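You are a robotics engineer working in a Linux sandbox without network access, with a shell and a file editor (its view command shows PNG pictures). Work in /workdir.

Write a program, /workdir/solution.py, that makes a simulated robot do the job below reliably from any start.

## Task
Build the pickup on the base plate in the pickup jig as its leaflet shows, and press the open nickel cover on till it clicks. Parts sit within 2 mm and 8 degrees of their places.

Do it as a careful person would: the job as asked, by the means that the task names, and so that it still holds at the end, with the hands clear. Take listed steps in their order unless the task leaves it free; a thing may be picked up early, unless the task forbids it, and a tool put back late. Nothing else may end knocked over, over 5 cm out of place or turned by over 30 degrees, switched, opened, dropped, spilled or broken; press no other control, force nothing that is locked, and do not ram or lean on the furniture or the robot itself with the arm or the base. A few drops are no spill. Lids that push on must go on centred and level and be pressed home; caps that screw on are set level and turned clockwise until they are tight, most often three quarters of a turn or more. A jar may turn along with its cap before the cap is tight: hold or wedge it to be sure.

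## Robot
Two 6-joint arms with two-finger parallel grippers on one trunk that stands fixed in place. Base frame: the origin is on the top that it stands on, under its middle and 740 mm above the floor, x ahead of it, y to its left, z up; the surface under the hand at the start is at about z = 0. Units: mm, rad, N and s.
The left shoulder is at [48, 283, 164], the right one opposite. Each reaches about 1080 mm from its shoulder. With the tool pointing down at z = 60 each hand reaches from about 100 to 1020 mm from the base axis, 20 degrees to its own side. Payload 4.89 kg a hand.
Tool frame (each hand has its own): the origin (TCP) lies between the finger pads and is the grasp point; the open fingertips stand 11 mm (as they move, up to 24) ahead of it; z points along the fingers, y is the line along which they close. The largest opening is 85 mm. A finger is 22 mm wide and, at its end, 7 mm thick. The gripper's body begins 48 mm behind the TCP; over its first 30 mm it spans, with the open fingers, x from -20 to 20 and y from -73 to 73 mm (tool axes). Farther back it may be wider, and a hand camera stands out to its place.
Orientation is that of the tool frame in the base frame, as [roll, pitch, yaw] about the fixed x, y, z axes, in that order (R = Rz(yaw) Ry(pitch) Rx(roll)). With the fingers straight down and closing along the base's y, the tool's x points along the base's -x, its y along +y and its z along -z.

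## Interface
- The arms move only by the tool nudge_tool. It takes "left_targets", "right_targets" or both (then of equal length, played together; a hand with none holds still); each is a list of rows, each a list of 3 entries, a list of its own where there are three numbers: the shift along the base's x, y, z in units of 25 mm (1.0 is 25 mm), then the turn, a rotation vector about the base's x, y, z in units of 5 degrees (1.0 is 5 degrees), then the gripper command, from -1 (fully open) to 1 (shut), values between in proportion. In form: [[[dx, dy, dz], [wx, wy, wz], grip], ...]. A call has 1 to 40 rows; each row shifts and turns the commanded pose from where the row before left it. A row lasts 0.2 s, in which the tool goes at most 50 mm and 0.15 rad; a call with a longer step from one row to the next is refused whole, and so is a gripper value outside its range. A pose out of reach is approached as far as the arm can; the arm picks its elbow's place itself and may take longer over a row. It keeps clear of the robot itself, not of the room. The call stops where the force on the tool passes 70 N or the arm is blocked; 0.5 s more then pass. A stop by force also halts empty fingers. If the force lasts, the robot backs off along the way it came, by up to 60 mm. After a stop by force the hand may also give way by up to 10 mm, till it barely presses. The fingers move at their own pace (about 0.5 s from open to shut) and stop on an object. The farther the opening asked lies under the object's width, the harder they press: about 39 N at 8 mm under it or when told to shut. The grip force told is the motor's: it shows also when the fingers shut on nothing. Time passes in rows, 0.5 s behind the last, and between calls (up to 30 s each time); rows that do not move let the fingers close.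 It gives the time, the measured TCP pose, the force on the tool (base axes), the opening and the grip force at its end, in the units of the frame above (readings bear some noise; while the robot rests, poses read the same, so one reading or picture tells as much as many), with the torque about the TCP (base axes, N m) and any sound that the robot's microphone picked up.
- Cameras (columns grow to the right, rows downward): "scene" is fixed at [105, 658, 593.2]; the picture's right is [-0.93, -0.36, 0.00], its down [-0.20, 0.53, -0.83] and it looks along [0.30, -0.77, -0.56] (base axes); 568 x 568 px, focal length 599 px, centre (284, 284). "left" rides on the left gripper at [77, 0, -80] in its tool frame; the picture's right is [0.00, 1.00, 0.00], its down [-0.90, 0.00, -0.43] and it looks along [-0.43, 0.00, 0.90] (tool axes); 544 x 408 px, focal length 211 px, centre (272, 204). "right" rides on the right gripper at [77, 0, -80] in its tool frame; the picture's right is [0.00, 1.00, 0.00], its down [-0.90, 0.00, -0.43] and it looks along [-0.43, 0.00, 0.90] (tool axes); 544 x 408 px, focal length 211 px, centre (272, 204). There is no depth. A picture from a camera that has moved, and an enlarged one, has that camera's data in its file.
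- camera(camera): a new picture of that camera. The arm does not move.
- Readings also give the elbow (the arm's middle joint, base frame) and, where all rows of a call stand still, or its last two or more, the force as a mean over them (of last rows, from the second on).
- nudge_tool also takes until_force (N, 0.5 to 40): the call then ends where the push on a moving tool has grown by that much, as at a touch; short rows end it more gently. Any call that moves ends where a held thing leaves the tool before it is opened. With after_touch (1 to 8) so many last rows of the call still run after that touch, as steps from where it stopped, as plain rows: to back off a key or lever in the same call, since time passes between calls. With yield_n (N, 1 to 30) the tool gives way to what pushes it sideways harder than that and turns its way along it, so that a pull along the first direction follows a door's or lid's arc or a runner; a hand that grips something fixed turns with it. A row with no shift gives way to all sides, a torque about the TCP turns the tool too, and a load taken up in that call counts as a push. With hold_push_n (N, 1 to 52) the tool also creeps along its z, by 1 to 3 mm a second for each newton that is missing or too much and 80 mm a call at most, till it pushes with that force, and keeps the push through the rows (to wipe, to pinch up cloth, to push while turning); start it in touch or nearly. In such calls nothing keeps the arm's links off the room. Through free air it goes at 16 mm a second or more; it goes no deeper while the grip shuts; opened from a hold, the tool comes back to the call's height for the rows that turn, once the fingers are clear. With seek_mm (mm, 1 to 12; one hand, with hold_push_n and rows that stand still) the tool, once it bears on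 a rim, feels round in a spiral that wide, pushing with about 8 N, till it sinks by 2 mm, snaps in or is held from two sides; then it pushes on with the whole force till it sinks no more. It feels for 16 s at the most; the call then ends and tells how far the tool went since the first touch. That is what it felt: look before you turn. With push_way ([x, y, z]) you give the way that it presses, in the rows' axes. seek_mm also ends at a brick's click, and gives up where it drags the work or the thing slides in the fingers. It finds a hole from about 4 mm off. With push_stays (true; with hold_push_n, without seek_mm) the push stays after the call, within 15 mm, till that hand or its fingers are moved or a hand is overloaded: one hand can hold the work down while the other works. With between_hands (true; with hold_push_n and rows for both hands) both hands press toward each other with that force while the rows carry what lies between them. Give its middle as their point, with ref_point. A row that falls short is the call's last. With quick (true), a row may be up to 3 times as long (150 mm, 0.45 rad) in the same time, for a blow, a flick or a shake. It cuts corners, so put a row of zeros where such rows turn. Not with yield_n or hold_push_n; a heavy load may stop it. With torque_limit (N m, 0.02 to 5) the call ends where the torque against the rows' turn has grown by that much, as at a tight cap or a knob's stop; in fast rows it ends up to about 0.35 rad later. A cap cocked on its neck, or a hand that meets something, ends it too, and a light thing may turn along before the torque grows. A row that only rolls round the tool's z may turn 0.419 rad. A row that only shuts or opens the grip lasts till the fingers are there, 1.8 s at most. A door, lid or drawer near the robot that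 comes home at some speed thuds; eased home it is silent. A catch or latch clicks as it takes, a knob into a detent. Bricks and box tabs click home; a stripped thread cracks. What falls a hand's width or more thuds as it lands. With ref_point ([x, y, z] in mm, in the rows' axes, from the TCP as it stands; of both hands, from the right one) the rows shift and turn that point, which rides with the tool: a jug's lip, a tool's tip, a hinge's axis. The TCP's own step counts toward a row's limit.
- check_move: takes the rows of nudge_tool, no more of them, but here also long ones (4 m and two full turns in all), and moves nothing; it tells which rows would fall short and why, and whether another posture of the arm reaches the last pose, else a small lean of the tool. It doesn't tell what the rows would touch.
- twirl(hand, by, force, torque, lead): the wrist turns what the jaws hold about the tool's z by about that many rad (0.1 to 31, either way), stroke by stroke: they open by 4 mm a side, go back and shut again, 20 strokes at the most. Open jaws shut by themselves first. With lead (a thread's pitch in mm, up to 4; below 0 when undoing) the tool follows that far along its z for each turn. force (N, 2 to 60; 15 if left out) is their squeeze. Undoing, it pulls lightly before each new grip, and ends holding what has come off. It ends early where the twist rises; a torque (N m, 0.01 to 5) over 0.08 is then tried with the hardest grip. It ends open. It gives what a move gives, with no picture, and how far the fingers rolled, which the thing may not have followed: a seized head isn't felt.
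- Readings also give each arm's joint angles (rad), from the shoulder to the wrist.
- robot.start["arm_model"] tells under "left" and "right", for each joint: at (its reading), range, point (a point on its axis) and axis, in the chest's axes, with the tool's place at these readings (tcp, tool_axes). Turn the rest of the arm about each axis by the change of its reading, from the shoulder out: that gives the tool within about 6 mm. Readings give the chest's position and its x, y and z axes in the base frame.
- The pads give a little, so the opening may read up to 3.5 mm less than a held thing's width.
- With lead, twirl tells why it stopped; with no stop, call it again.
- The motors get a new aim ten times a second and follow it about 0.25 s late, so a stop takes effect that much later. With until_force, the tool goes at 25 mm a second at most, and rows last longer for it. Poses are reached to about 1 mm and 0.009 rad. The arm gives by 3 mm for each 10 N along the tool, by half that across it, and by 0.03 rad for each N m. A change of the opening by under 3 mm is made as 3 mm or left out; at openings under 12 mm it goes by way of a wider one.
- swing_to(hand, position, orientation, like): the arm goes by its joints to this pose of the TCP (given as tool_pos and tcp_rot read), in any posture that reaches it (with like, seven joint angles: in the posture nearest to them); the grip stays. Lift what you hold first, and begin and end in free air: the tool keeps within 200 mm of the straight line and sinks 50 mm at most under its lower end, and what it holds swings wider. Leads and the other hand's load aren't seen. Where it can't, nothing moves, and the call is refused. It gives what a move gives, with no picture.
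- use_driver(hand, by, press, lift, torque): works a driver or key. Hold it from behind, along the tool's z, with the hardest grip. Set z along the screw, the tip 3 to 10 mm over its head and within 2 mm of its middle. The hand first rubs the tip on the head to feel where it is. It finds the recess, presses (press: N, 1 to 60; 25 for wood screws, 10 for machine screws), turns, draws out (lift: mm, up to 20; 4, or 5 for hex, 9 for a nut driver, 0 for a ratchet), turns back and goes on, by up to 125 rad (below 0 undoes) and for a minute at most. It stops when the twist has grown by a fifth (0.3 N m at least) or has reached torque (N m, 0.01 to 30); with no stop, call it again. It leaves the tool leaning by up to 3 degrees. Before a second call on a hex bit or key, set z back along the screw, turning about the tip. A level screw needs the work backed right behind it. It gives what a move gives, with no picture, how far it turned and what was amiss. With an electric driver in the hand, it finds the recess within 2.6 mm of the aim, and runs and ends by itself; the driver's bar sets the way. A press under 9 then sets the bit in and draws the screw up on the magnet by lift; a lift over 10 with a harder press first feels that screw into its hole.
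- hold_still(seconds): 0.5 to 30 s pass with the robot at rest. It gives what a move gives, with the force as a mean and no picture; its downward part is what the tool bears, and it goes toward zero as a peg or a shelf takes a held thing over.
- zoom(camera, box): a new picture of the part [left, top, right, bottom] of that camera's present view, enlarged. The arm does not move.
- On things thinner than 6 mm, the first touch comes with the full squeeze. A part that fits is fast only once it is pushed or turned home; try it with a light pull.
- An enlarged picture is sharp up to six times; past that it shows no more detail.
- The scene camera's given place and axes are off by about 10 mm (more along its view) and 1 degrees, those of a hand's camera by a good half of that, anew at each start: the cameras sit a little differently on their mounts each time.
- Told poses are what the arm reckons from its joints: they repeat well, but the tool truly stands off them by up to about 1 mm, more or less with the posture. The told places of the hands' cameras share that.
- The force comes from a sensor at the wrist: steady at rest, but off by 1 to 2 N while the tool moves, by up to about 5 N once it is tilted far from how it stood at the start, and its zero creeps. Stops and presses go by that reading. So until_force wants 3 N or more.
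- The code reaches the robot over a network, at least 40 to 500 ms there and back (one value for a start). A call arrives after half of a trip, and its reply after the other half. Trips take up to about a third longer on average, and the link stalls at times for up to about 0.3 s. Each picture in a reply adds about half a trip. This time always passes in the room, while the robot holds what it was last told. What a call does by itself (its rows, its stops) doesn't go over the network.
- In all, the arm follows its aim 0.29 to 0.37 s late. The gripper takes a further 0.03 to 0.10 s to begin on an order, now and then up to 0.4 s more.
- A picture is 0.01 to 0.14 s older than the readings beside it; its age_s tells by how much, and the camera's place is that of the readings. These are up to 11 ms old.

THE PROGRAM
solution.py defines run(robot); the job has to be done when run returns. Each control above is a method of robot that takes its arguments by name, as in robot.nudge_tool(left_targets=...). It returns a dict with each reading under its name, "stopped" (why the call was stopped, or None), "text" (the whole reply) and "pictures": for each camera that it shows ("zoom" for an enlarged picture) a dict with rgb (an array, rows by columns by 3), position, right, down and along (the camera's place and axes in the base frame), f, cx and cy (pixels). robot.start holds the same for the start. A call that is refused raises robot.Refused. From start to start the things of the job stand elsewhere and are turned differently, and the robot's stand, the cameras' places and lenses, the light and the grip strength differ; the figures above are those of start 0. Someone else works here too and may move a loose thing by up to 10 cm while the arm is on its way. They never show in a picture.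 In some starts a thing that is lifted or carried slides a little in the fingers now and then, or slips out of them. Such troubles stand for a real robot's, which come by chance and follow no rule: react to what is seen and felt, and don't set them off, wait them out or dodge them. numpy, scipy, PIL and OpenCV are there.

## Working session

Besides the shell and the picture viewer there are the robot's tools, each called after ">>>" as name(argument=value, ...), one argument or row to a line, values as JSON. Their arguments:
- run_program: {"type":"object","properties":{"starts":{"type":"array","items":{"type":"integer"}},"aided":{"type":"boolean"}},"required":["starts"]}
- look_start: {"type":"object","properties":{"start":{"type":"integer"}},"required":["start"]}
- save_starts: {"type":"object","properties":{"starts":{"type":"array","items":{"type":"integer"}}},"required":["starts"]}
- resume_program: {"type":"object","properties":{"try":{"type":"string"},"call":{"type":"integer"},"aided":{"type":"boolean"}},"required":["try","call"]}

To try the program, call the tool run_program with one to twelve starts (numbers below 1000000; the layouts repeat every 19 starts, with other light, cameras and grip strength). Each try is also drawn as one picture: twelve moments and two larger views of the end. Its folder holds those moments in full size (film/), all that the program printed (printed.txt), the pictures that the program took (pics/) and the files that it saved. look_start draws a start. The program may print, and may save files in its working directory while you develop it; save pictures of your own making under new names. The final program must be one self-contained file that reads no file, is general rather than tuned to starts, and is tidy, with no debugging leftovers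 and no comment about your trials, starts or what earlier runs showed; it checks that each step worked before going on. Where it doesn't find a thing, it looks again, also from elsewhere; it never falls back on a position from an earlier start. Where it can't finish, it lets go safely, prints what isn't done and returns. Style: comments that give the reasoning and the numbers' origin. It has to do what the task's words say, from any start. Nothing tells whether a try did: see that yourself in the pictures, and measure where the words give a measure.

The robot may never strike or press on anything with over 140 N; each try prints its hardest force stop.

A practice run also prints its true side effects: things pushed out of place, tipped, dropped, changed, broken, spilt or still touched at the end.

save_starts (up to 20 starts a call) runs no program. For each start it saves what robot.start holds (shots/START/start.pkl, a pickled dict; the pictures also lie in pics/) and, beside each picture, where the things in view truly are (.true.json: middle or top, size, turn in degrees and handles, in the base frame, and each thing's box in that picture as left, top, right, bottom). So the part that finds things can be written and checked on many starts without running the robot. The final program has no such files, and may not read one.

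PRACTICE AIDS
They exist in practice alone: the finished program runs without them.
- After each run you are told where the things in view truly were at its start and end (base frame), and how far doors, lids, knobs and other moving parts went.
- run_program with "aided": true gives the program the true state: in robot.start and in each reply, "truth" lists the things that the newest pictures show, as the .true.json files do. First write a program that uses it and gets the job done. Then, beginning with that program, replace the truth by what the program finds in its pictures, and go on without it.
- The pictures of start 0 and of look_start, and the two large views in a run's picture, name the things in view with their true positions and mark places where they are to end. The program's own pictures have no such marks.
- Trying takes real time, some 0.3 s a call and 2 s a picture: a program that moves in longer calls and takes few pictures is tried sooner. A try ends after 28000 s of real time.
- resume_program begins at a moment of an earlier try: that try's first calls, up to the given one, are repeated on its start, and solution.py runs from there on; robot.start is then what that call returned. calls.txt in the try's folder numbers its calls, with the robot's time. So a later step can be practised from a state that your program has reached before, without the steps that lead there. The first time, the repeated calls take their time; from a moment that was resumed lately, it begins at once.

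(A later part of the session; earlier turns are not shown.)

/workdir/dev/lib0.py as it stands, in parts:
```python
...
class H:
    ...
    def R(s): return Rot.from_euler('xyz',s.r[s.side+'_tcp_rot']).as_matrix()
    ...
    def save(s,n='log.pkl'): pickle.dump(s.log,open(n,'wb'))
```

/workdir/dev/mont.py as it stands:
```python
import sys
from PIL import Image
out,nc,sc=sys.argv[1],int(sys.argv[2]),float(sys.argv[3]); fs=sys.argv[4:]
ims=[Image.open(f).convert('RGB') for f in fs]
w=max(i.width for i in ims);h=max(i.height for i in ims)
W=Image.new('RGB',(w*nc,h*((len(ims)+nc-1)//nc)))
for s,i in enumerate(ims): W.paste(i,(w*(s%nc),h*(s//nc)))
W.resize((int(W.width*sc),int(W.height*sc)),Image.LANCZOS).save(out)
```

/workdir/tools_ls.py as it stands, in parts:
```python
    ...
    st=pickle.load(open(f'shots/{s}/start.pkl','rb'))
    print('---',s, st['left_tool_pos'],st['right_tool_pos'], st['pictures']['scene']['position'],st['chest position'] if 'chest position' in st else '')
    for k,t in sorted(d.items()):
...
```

>>> run_program(
  starts=[0],
)

```text
start 0: the program ran to its end; ended at 127 s after 79 calls; force stops 0; side effects: none; picture: runs/005_start0/film.png
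truly, at the start (base frame, mm): bar magnet middle [306.0, 158.0, 16.0], turned -92.0 degrees; maple spacer middle [278.0, 150.0, 16.0], turned -90.0 degrees; maple spacer middle [362.0, 150.0, 16.0], turned -90.0 degrees; cream slug coil middle [454.0, -200.0, 6.0], turned -1.0 degrees; black screw coil middle [205.0, -15.0, 6.0], turned -102.0 degrees; pole slug middle [307.0, 235.0, 7.0], turned 97.0 degrees; open nickel cover middle [457.0, -32.0, 9.0], turned 16.0 degrees; pickup leaflet middle [629.0, 0.0, 133.0], turned -90.0 degrees; brass tuner washer middle [400.0, 340.0, 15.0], turned -90.0 degrees; brass tuner washer middle [400.0, 380.0, 15.0], turned -90.0 degrees; pickup base plate middle [341.0, -13.0, 24.0], turned -90.0 degrees; brass tuner washer middle [400.0, 420.0, 15.0], turned -90.0 degrees; ukulele tuner middle [319.0, 318.0, 21.0], turned -90.0 degrees; cracked bridge middle [355.0, -350.0, 8.0], turned -90.0 degrees; ukulele tuner middle [319.0, 368.0, 21.0], turned -90.0 degrees; brass tuner washer middle [400.0, 460.0, 15.0], turned -90.0 degrees
truly, at the end (base frame, mm): bar magnet middle [306.0, 158.0, 16.0], turned -92.0 degrees; maple spacer middle [278.0, 150.0, 16.0], turned -90.0 degrees; maple spacer middle [362.0, 150.0, 16.0], turned -90.0 degrees; cream slug coil middle [454.0, -200.0, 6.0], turned -1.0 degrees; black screw coil middle [205.0, -15.0, 6.0], turned -102.0 degrees; pole slug middle [250.0, 25.0, 7.0], turned -124.0 degrees; pole slug middle [307.0, 235.0, 7.0], turned 97.0 degrees; pole slug middle [268.0, -35.0, 7.0], turned 145.0 degrees; pole slug middle [168.0, -99.0, 7.0], turned 49.0 degrees; open nickel cover middle [457.0, -32.0, 9.0], turned 16.0 degrees; pickup base plate middle [341.0, -13.0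, 24.0], turned -90.0 degrees; brass tuner washer middle [400.0, 340.0, 15.0], turned -90.0 degrees; cracked bridge middle [355.0, -350.0, 8.0], turned -90.0 degrees; pickup leaflet middle [629.0, 0.0, 133.0], turned -90.0 degrees; brass tuner washer middle [400.0, 380.0, 15.0], turned -90.0 degrees; brass tuner washer middle [400.0, 420.0, 15.0], turned -90.0 degrees
.004] None [0.3, 0.4, 0.2] 66.8 []
go [ 454.597 -165.818   90.885] -> [0.103 0.618 0.515] rot [-0.003 -0.001 -0.005] None [1.0, 0.9, 0.7] 68.8 []
go [ 454.065 -196.271   79.34 ] -> [ 0.135 -0.529  0.46 ] rot [-0.    -0.     0.002] None [0.4, 0.0, 0.5] 71.1 []
go [ 453.319 -239.005   68.216] -> [-0.219  0.205 -0.916] rot [-0.     0.001 -0.   ] None [0.1, -0.5, 0.2] 73.6 []
go [ 446.074 -204.393   78.874] -> [-0.274 -0.007  0.926] rot [-0.002  0.005 -0.001] None [0.9, -0.3, 0.0] 77.0 []
go [ 454. -200.  150.] -> [-0.4  0.3 -0.3] rot [ 0.005 -0.005  0.004] None [0.3, -0.1, -0.1] 79.9 []
go [457. -32. 150.] -> [ 0.1 -0.1  0. ] rot [-0.001  0.003  0.001] None [0.9, -0.3, 0.2] 82.0 []
go [447.577   0.863  93.885] -> [ 0.123 -0.363  0.715] rot [ 0.     0.002 -0.007] None [0.4, 0.0, 0.5] 84.0 []
go [455.972 -28.414  82.34 ] -> [ 0.528  0.114 -0.54 ] rot [ 0.003 -0.005  0.001] None [0.7, 0.0, 0.9] 86.3 []
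go [467.753 -69.499  71.216] -> [-0.353  0.099  0.284] rot [-0.003 -0.    -0.   ] None [-0.1, -1.0, 0.3] 88.9 []
go [450.705 -38.519  81.874] -> [-0.105 -0.081 -0.174] rot [0.002 0.004 0.001] None [0.3, -0.3, -0.2] 92.2 []
go [457. -32. 150.] -> [ 0.4 -0.5  0.1] rot [ 0.005 -0.006  0.003] None [0.4, 0.4, -0.4] 95.2 []
go [320. 150. 150.] -> [-0.2 -0.3 -0.2] rot [-0.001 -0.003  0.002] None [1.1, -0.7, 0.5] 99.0 []
go [354.187 150.    100.885] -> [0.213 0.1   0.315] rot [ 0.001  0.003 -0.002] None [0.1, 0.6, 0.7] 101.0 []
go [323.73 150.    89.34] -> [-0.33 -0.1   0.16] rot [ 0.002 -0.002 -0.002] None [0.8, -0.1, 0.6] 103.3 []
go [280.989 150.     78.216] -> [-0.289 -0.1   -0.316] rot [-0.001  0.001 -0.003] None [1.0, -1.2, 0.1] 105.9 []
go [315.469 142.152  88.874] -> [ 0.231 -0.452 -0.374] rot [-0.003  0.006  0.002] None [0.6, -0.6, -0.1] 109.2 []
go [320. 150. 150.] -> [-0.1 -0.2  0.4] rot [-0.002 -0.005  0.002] None [0.4, -0.6, 0.5] 112.2 []
go [268. -35. 150.] -> [ 0.1 -0.5 -0.2] rot [-0.002  0.     0.   ] None [0.7, -0.2, 0.1] 114.2 []
go [302.187 -35.     91.885] -> [-0.187  0.3   -0.485] rot [ 0.001  0.002 -0.   ] None [-0.2, 0.4, 0.5] 116.2 []
go [271.73 -35.    80.34] -> [-0.13  0.    0.46] rot [-0.006 -0.002 -0.002] None [0.6, 0.3, 0.2] 118.5 []
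go [228.989 -35.     69.216] -> [-0.289 -0.3   -0.216] rot [0.003 0.002 0.   ] None [0.5, -0.9, 0.0] 121.0 []
go [263.469 -42.848  79.874] -> [ 0.731  0.548 -0.274] rot [0.004 0.004 0.006] None [0.9, -0.8, 0.1] 124.3 []
go [268. -35. 150.] -> [0.2 0.5 0.4] rot [ 0.    -0.002 -0.002] None [0.7, 0.0, -0.3] 127.3 []
```

```bash
cd /workdir; R=$(ls -d runs/* | tail -1); F=($(ls $R/pics/*zoom.png)); python3 dev/mont.py pics/m1.png 4 0.9 ${F[@]:0:15};  python3 dev/mont.py pics/m2.png 4 0.9 ${F[@]:15:20}
```

```text
(no output)
```

View /workdir/pics/m1.png

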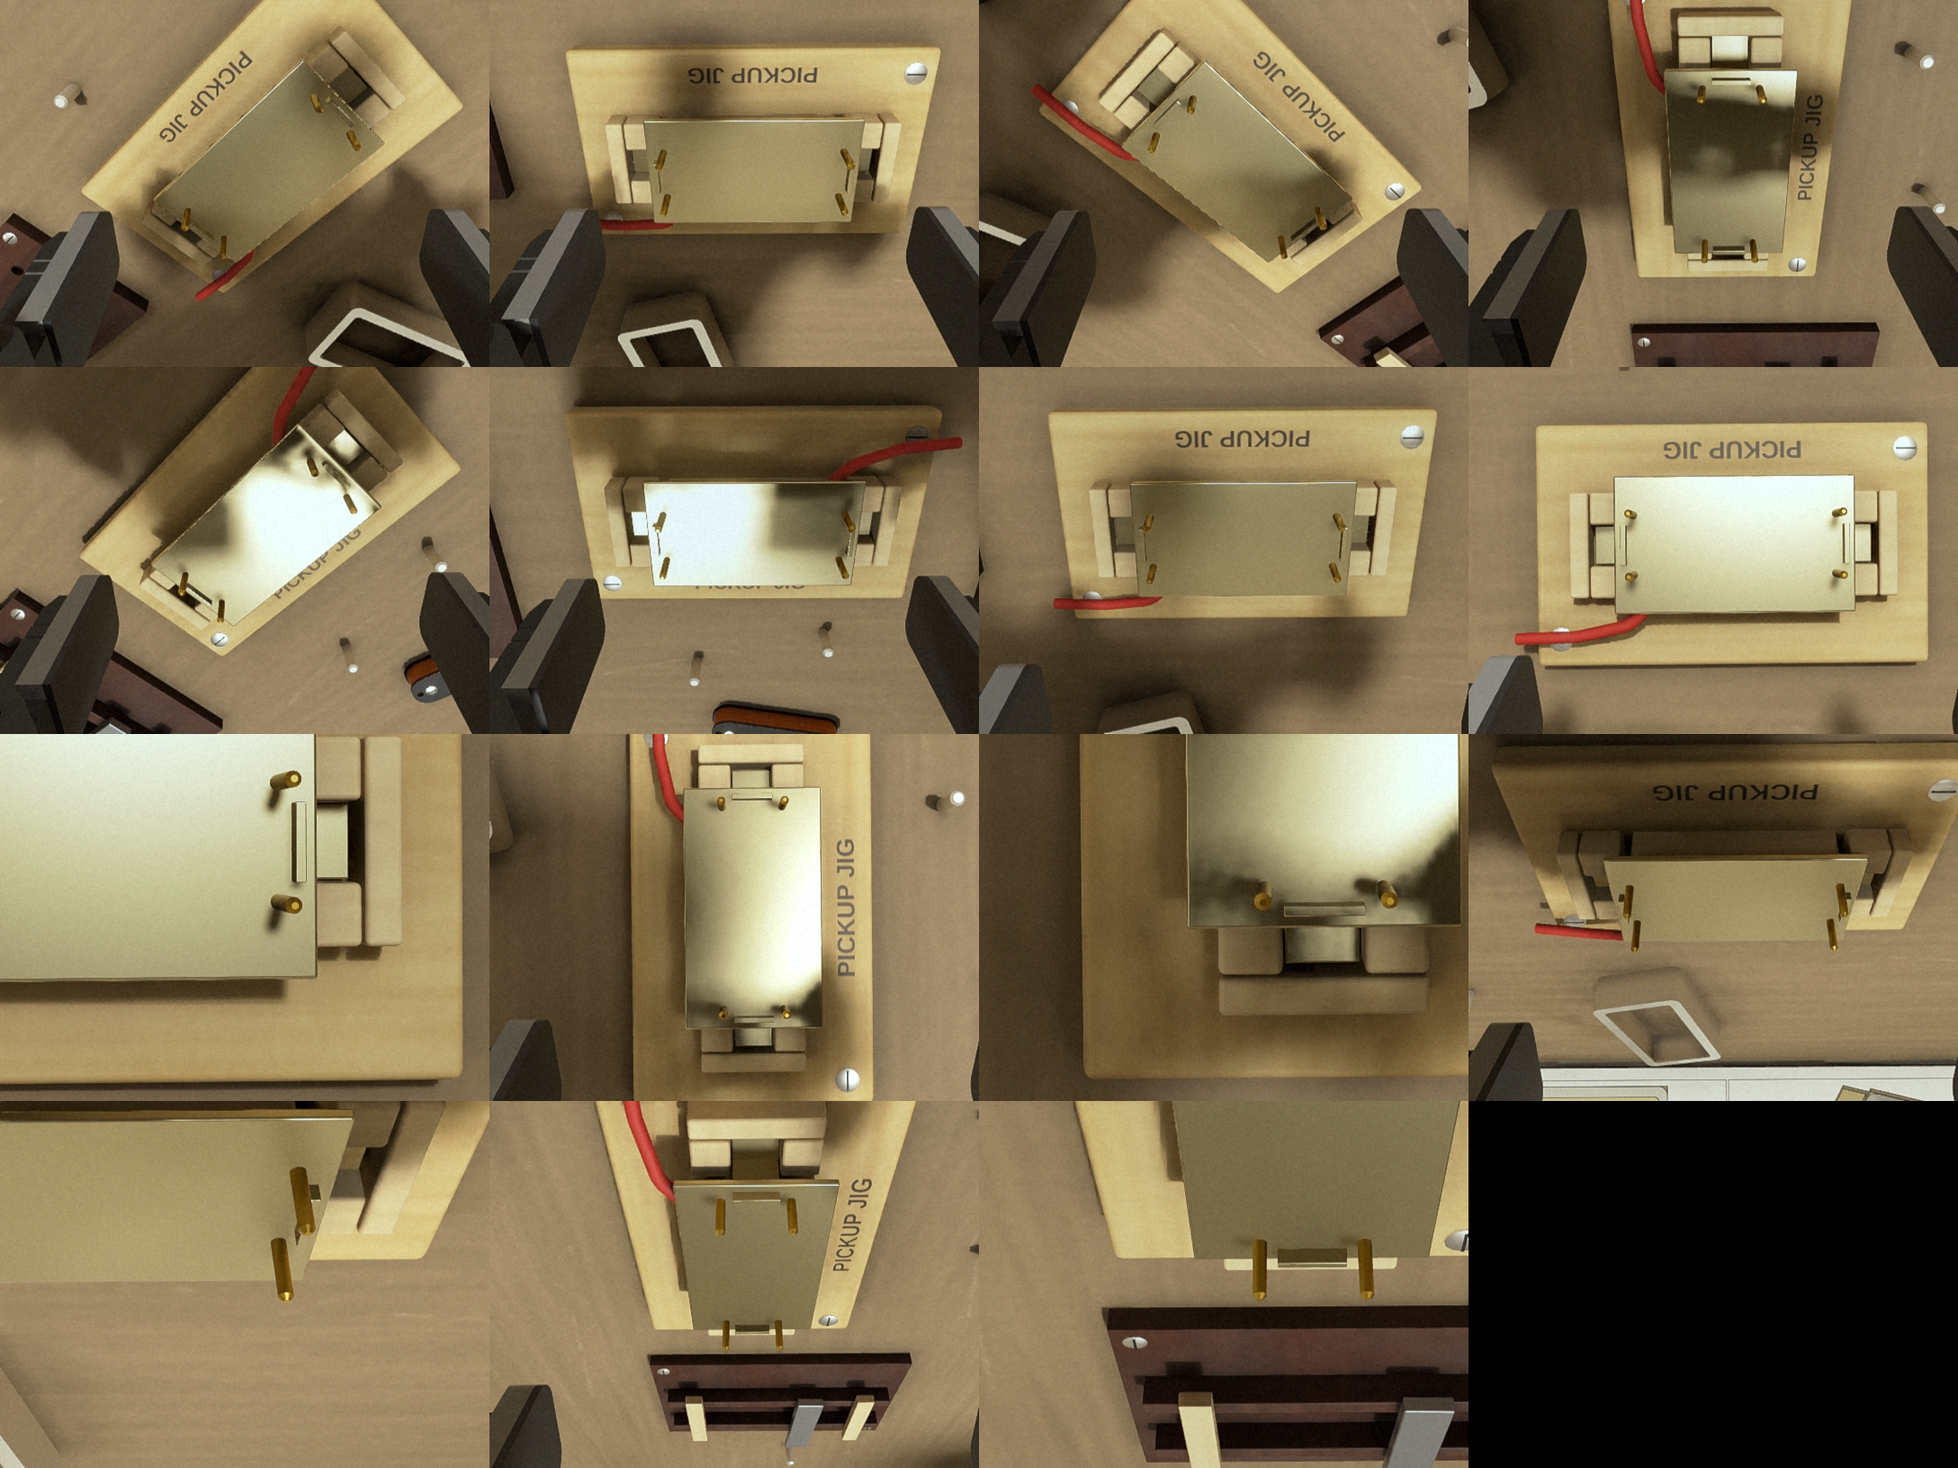

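View /workdir/pics/m2.png

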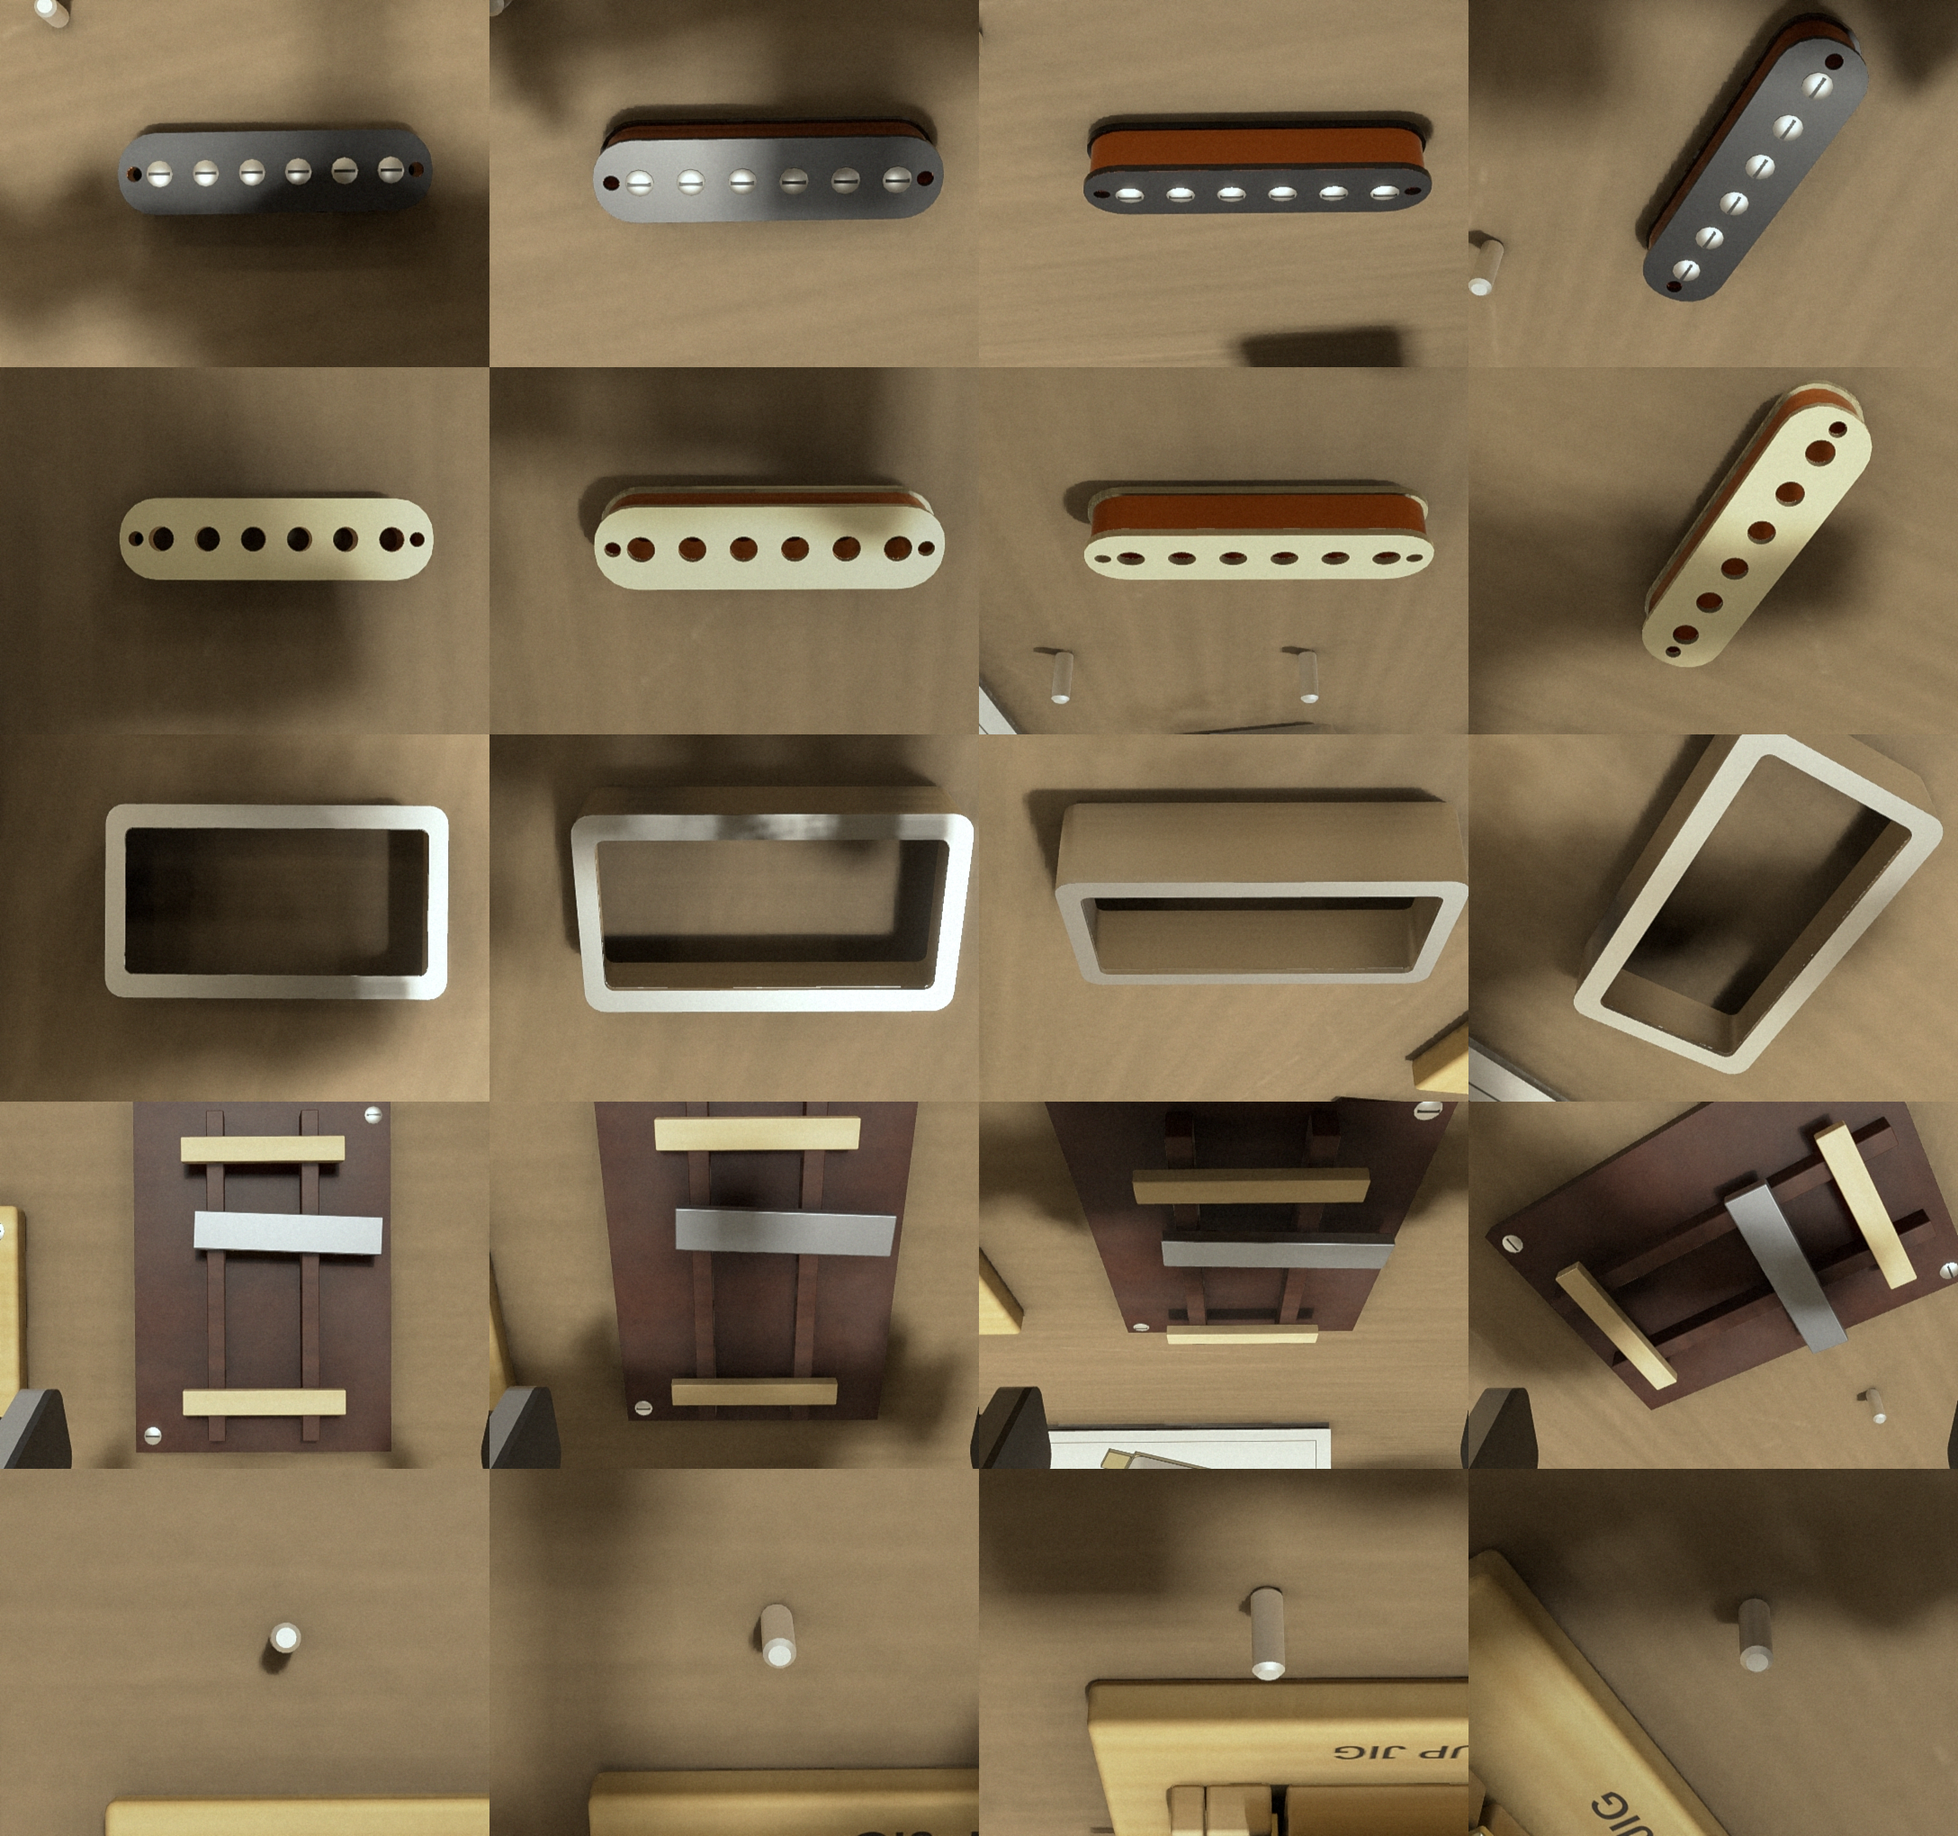

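```bash
cd /workdir; cat > dev/vis0.py <<'E'
import numpy as np, cv2, pickle
from scipy.spatial.transform import Rotation as Rot
np.set_printoptions(precision=3,suppress=True,linewidth=200)
class View:
    def __init__(s,pic):
        s.rgb=np.asarray(pic['rgb']); s.c=np.array(pic['position'],float)
        A=np.array([pic['right'],pic['down'],pic['along']],float).T
        U,_,Vt=np.linalg.svd(A); s.A=U@Vt
        s.f,s.cx,s.cy=pic['f'],pic['cx'],pic['cy']
        s.img=cv2.GaussianBlur(np.sqrt(s.rgb.astype(np.float32)+8),(0,0),0.7)
    def cam(s,m):
        return s.c+s.A@m[:3], s.A@Rot.from_rotvec(m[3:6]).as_matrix()
    def proj(s,P,m):
        c,A=s.cam(m); q=(P-c)@A; xy=q[:,:2]/q[:,2:]
        if len(m)>6: xy=xy*(1+m[6]+m[7]*(xy**2).sum(1,keepdims=True))
        return xy*s.f+[s.cx-.5,s.cy-.5]
def seg(a,b,step=1.5,trim=1.):
    a,b=np.array(a,float),np.array(b,float); L=np.linalg.norm(b-a); n=step if isinstance(step,int) else max(2,int(L/step))
    t=np.linspace(trim/L,1-trim/L,n)[:,None]; return np.c_[a+t*(b-a),np.tile((b-a)/L,(n,1))]
def arc(c,r,n=16,a0=0,a1=2*np.pi):
    a=a0+(np.arange(n)+.5)/n*(a1-a0); return np.c_[c[0]+r*np.cos(a),c[1]+r*np.sin(a),np.full(n,c[2]),-np.sin(a),np.cos(a),np.zeros(n)]
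def rect(a,b,z,trim=1.,n=(20,36)):
    return np.r_[seg([-a,-b,z],[a,-b,z],n[0],trim),seg([a,-b,z],[a,b,z],n[1],trim),seg([a,b,z],[-a,b,z],n[0],trim),seg([-a,b,z],[-a,-b,z],n[1],trim)]
def cylsides(c,r,z0,z1,eye,n=6):
    d=np.array([c[0]-eye[0],c[1]-eye[1]]); d/=np.linalg.norm(d); s=np.array([-d[1],d[0]])*r
    return np.r_[seg([c[0]+s[0],c[1]+s[1],z0],[c[0]+s[0],c[1]+s[1],z1],n,.3),seg([c[0]-s[0],c[1]-s[1],z1],[c[0]-s[0],c[1]-s[1],z0],n,.3)]
def edges(v,uv,nrm,reach):
    t=np.arange(-reach-2,reach+2.01,.5); tan=np.c_[-nrm[:,1],nrm[:,0]]
    prof=0
    for k in (-1.5,0,1.5):
        g=(uv[:,None]+t[None,:,None]*nrm[:,None]+k*tan[:,None]).astype(np.float32)
        prof=prof+cv2.remap(v.img,g[...,0],g[...,1],cv2.INTER_LINEAR,borderMode=cv2.BORDER_REPLICATE)/3
    d=np.linalg.norm(prof[:,2:]-prof[:,:-2],axis=2); t=t[1:-1]
    pk=(d[:,1:-1]>=d[:,:-2])&(d[:,1:-1]>d[:,2:])
    sc=np.where(pk,np.sqrt(d[:,1:-1])*np.exp(-.5*(t[1:-1]/reach)**2),0)
    i=sc.argmax(1)+1; r=np.arange(len(uv)); a,b,c=d[r,i-1],d[r,i],d[r,i+1]
    off=t[i]+.25*(a-c)/np.minimum(a-2*b+c,-1e-6)
    h,w=v.img.shape[:2]; ok=(uv[:,0]>3)&(uv[:,0]<w-4)&(uv[:,1]>3)&(uv[:,1]<h-4)&(sc.max(1)>0)
    return off,np.where(ok,np.clip((b-.12)/.3,0,1),0)
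def refine(model,x,sig,views,reaches=(10,6,4,3,2,2),x0=None):
    x=np.array(x,float); x0=x.copy() if x0 is None else np.array(x0); sig=np.array(sig,float); free=np.nonzero(sig>0)[0]
    def pr(x,v):
        E,m=model(x,v); return v.proj(E[:,:3],m)
    for reach in reaches:
        J=[];R=[];W=[]
        for v in views:
            E,m=model(x,v); uv=v.proj(E[:,:3],m); t=v.proj(E[:,:3]+.05*E[:,3:],m)-uv; t/=np.linalg.norm(t,axis=1,keepdims=True)+1e-12
            n=np.c_[t[:,1],-t[:,0]]; off,w=edges(v,uv,n,reach)
            Jv=[]
            for i in free:
                y=x.copy(); y[i]+=sig[i]*1e-3; Jv.append(((pr(y,v)-uv)*n).sum(1)*1e3)
            J.append(np.array(Jv).T);R.append(off);W.append(w)
        J=np.vstack(J);R=np.concatenate(R);W=np.concatenate(W); d=np.zeros(len(free)); pri=(x-x0)[free]/sig[free]
        for it in range(8):
            r=R-J@d; w=W/(1+(r/max(.5,reach/4))**2)**2
            Hm=(J.T*w)@J+np.eye(len(free)); d=np.linalg.solve(Hm,(J.T*w)@R-pri)
        x[free]+=d*sig[free]
    r=R-J@d; sd=np.zeros(len(x)); sd[free]=np.sqrt(np.diag(np.linalg.inv(Hm)))*sig[free]
    return x,sd,r,W
def draw(model,x,v,sc=2):
    im=cv2.resize(v.rgb,None,fx=sc,fy=sc,interpolation=cv2.INTER_CUBIC).copy(); E,m=model(x,v)
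    for u in v.proj(E[:,:3],m): cv2.circle(im,tuple(np.round(((u+.5)*sc-.5)*8).astype(int)),8,(0,255,255),-1,cv2.LINE_AA,3)
    return im
def place(E,p,R): return np.c_[E[:,:3]@R.T+p,E[:,3:]@R.T]
def Rz(a): return Rot.from_euler('z',a).as_matrix()
def sheet(ims,nc,out,sc=1):
    h=max(i.shape[0] for i in ims);w=max(i.shape[1] for i in ims); W=np.zeros((h*((len(ims)+nc-1)//nc),w*nc,3),np.uint8)
    for k,i in enumerate(ims): W[h*(k//nc):h*(k//nc)+i.shape[0],w*(k%nc):w*(k%nc)+i.shape[1]]=i
    cv2.imwrite(out,cv2.resize(W,None,fx=sc,fy=sc,interpolation=cv2.INTER_AREA)[...,::-1])
E
cat > dev/cal0.py <<'E'
import sys; sys.path.insert(0,'dev')
from vis0 import *
log=pickle.load(open('runs/005_start0/log.pkl','rb'))
V=[View(l[1]) for l in log if l[0]=='jig']
# hand-clicked plate corners (montage scale .9) for the first guess
clicks={1:[(643-490,121),(864-490,120),(855-490,222),(653-490,221)],5:[(855-490,584-367),(654-490,585-367),(644-490,482-367),(865-490,482-367)],7:[(1614-1469,477-367),(1854-1469,475-367),(1854-1469,610-367),(1615-1469,612-367)],3:[(1797-1469,70),(1782-1469,253),(1675-1469,253),(1665-1469,70)],12-1:[(1604-1469,860-734),(1867-1469,859-734),(1843-1469,941-734),(1623-1469,941-734)]}
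clicks[5]=[(855-490,584-367),(654-490,585-367),(644-490,482-367),(865-490,482-367)]
from scipy.optimize import least_squares
def res(x):
    C=np.array([[-1,-1],[-1,1],[1,1],[1,-1.]])*x[10:12]; P=np.c_[C,np.zeros(4)]@Rz(x[9]).T+x[6:9]
    return np.concatenate([(V[k].proj(P,x[:6])-np.array(c)/.9).ravel() for k,c in clicks.items()])
s=least_squares(res,np.r_[np.zeros(6),334,0,28,0,21,37]); print(s.x,np.abs(s.fun).max())
def model(x,v):
    m=np.r_[x[:6],x[18:20]]; R=Rot.from_rotvec([x[16],x[17],x[9]]).as_matrix(); p=x[6:9]; eye=R.T@(v.cam(m)[0]-p)
    E=[rect(x[10],x[11],0)]
    for a in (-1,1):
        for b in (-1,1): E.append(cylsides([a*x[12],b*x[13]],x[14],1.5,7,eye,8))
    return place(np.vstack(E),p,R),m
x=np.r_[s.x,9,31,1.2,0,0,0,0,0]
x,sd,r,W=refine(model,x,[5,5,5,.02,.02,.02,5,5,5,.05,1,1,1,1,.3,0,.003,.003,0,0],V,(6,4,3,2,2,2))
print(x,sd,np.median(np.abs(r[W>.5])),sep='\n'); print(x[3:6]*1000,x[16:18]*1000)
np.save('dev/m0.npy',x)
y,sd,r,W=refine(model,x,[5,5,5,.02,.02,.02,5,5,5,.05,1,1,1,1,.3,0,.003,.003,.02,.05],V,(3,2,2,2))
print(y,sd,np.median(np.abs(r[W>.5])),sep='\n')
for v in V:
    sg=np.zeros(20); sg[[6,7,9]]=[2,2,.02]
    y,sd,r,W=refine(model,x,sg,[v],(3,2,2)); print((y-x)[[6,7]],(y-x)[9]*1000,np.median(np.abs(r[W>.5])))
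sheet([draw(model,x,V[k]) for k in (1,3,8,12)],2,'pics/m1.png',.8)
E
python3 dev/cal0.py
```

```text
[ -5.963   4.763   1.198   0.011  -0.004  -0.001 334.452   0.404  26.316   0.01   20.099  35.868] 4.221997637848972
[ -6.626   2.534  -2.445  -0.002  -0.     -0.004 334.468   0.51   26.047   0.015  20.948  36.889   9.133  30.903   1.153   0.     -0.003  -0.002   0.      0.   ]
[0.244 0.161 0.306 0.001 0.001 0.002 0.016 0.016 0.039 0.003 0.044 0.07  0.023 0.06  0.012 0.    0.001 0.001 0.    0.   ]
0.37177770805470156
[-1.974 -0.148 -4.433] [-3.246 -2.209]
[ -6.72    2.541  -2.856  -0.002   0.     -0.005 334.465   0.508  26.043   0.016  20.961  36.915   9.142  30.925   1.151   0.     -0.004  -0.003   0.002   0.004]
[0.25  0.183 0.662 0.001 0.001 0.002 0.016 0.017 0.039 0.003 0.054 0.082 0.026 0.07  0.012 0.    0.001 0.001 0.004 0.019]
0.36879849219749616
[ 0.04  -0.142] 1.1629632796466578 0.39384892915625086
[ 0.079 -0.001] -1.1211728675160209 0.1566212778186023
[-0.1    0.401] -0.30983066214917454 0.3224243115071378
[-0.034  0.334] 0.13020707518419766 0.28784298240154566
[ 0.081 -0.002] -0.9803894398025259 0.30641622435837823
[0.023 0.055] 0.680667804904533 0.2621764640346657
[-0.068 -0.057] -1.9491962533498484 0.28665871541167354
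[ 0.077 -0.003] -1.4970102186767469 0.33021283145570546
[-0.039 -0.023] -0.7969540639348686 0.24463139567738967
[ 0.111 -0.054] 1.0578027305023723 0.5036072019350134
[ 0.135 -0.065] 0.17556600682585266 0.5288031817134526
[0.15  0.042] 2.307831030235701 0.4065573499114666
[-0.029  0.012] -0.29326455237314 0.30735059680665117
[-0.203  0.065] -4.835775975216861 0.19653097695644256
[-0.13 -0.07] -3.887614108447561 0.17793400811552557
```

View /workdir/pics/m1.png

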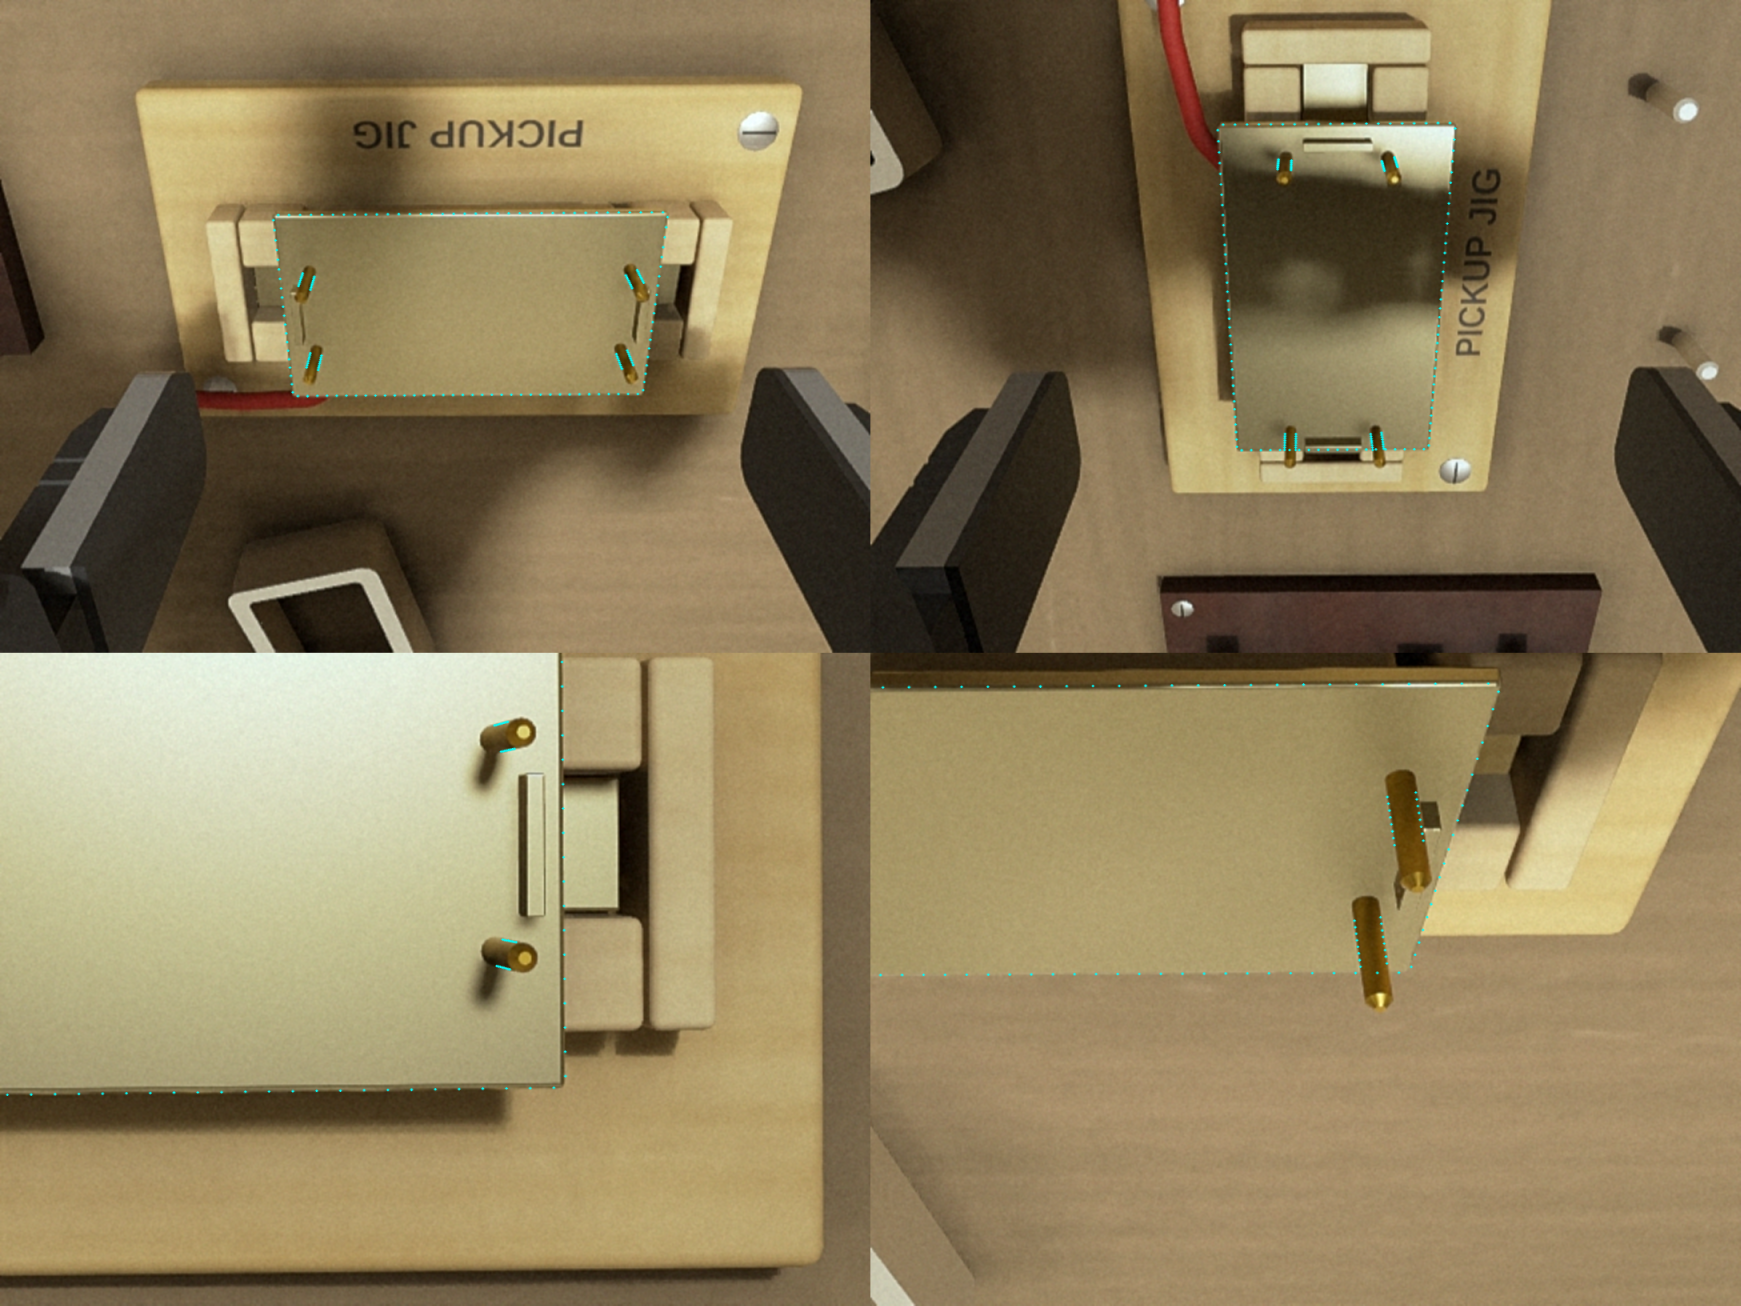

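```bash
cd /workdir; cat > dev/cal1.py <<'E'
import sys; sys.path.insert(0,'dev')
from vis0 import *
log=pickle.load(open('runs/005_start0/log.pkl','rb')); m=np.load('dev/m0.npy')[:6]
def stadium(a,r,z): return np.r_[seg([r,-a,z],[r,a,z],24,.5),arc([0,a,z],r,12,0,np.pi),seg([-r,a,z],[-r,-a,z],24,.5),arc([0,-a,z],r,12,np.pi,2*np.pi)]
def rrect(a,b,r,z):
    E=[rect(a,b,z,r+.3)]
    for k,(i,j) in enumerate(((1,1),(-1,1),(-1,-1),(1,-1))): E.append(arc([i*(a-r),j*(b-r),z],r,3,k*np.pi/2,(k+1)*np.pi/2))
    return np.vstack(E)
def coil(d,eye): return np.vstack([stadium(d[0],d[1],0)]+[arc([0,(k-2.5)*d[2],0],d[3]) for k in range(6)]+[arc([0,s*d[4],0],d[5],10) for s in (-1,1)])
def cover(d,eye): return np.r_[rrect(d[0],d[1],d[2],0),rrect(d[3],d[4],d[5],0)]
def bar(d,eye): return rect(d[0],d[1],0,.7,(6,30))
def slug(d,eye): return np.r_[arc([0,0,0],d[0],16),cylsides([0,0],d[1],-12.5,-1.5,eye,12)]
ims=[]
for tag,fn,p,yaw,d in (('cream',coil,[454,-200,11],-1+90,[25,9,10,2.7,31,1.5]),('black',coil,[205,-15,11],-102+90,[25,9,10,2.7,31,1.5]),('cover',cover,[457,-32,17],106,[20,36.5,4,15.5,32.5,1.5]),('rack',bar,[306,158,18],-2,[6,31]),('rack',bar,[278,150,18],0,[4,27]),('slug',slug,[268,-35,14],0,[1.7,2.5])):
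    V=[View(l[1]) for l in log if l[0]==tag]
    def model(x,v):
        R=Rz(x[3]); eye=R.T@(v.cam(m)[0]-x[:3]); return place(fn(x[4:],eye),x[:3],R),m
    x=np.r_[p,np.radians(yaw),d]
    x,sd,r,W=refine(model,x,[2,2,1,.03]+[0]*len(d),V,(14,10,6,4))
    x,sd,r,W=refine(model,x,[2,2,1,.03]+[1]*len(d),V,(4,3,2,2))
    print(tag,x,np.degrees(x[3]),np.median(np.abs(r[W>.5])))
    for v in V:
        y,sd,r,W=refine(model,x,[2,2,0,.03]+[0]*len(d),[v],(4,3,2,2)); print('   ',(y-x)[:2],(y-x)[3]*1000,np.median(np.abs(r[W>.5])))
    ims.append(draw(model,x,V[1]))
sheet(ims,3,'pics/m1.png',.55)
E
python3 dev/cal1.py
```

```text
cream [ 453.148 -199.178   11.015    1.56    25.777    9.      10.145    2.674   30.928    1.55 ] 89.40307527851718 0.4129183697328405
    [0.062 0.007] -0.8226118726308851 0.18136307980276933
    [-0.067  0.046] 0.4294805006541669 0.15494365565544777
    [-0.262 -0.217] 14.240714423960465 0.17859341735965686
    [ 0.05 -0.14] 0.14431818056004353 0.18593117753660998
black [204.591 -14.476  11.101  -0.188  25.601   8.966  10.155   2.803  30.879   1.57 ] -10.780908738698082 0.4991156359840966
    [-0.08  -0.077] -1.2656392737308841 0.2273691803374824
    [0.017 0.022] -1.5753172833558315 0.3826038074136622
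    [0.104 0.111] 11.898764795207184 0.5370161699730969
    [0.068 0.081] -1.0574115920968519 0.42459356965752376
cover [456.663 -32.714  17.19    1.856  20.471  36.995   4.23   15.538  32.82    2.17 ] 106.36473667775354 0.43068817546170135
    [-0.011  0.107] -1.394368690249559 0.37664580491774496
    [-0.022  0.005] -0.6241730303173654 0.1619437418386915
    [0.1   0.109] 2.033551245032461 0.629299045461498
    [-0.117 -0.114] -1.2391513037750546 0.2764838999957908
rack [304.785 158.517  17.907  -0.026   6.221  31.443] -1.4895868530386056 0.327277251203585
    [ 0.032 -0.145] -1.9233747808609196 0.16621609556620753
    [-0.117 -0.008] 0.22910168530642164 0.10769280336588286
    [-0.129  0.037] 15.071500029755839 0.41631993438485904
    [0.05  0.149] -1.46797335215371 0.2391300816025118
rack [276.82  149.97   17.957   0.015   4.1    27.225] 0.8810210892718828 0.2649447511272508
    [ 0.019 -0.237] -1.0096739608353862 0.1257451502286797
    [-0.08  -0.013] -1.0087487270031212 0.0932078143787211
    [0.083 0.075] 8.49975605308291 0.16770484137614
    [0.052 0.013] -1.3685888519690599 0.13689076614722306
slug [267.542 -34.373  14.404   0.      1.645   2.457] 5.884215896493699e-05 0.43307453908048466
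    [ 0.047 -0.213] 0.0001291194113476337 0.31233451547764235
    [0.043 0.047] 0.00026301867877546445 0.11278002672447501
    [ 0.036 -0.073] -5.6819640004148256e-05 0.1609811164316175
    [-0.055 -0.086] 8.531418745996002e-05 0.27346889230305005
```

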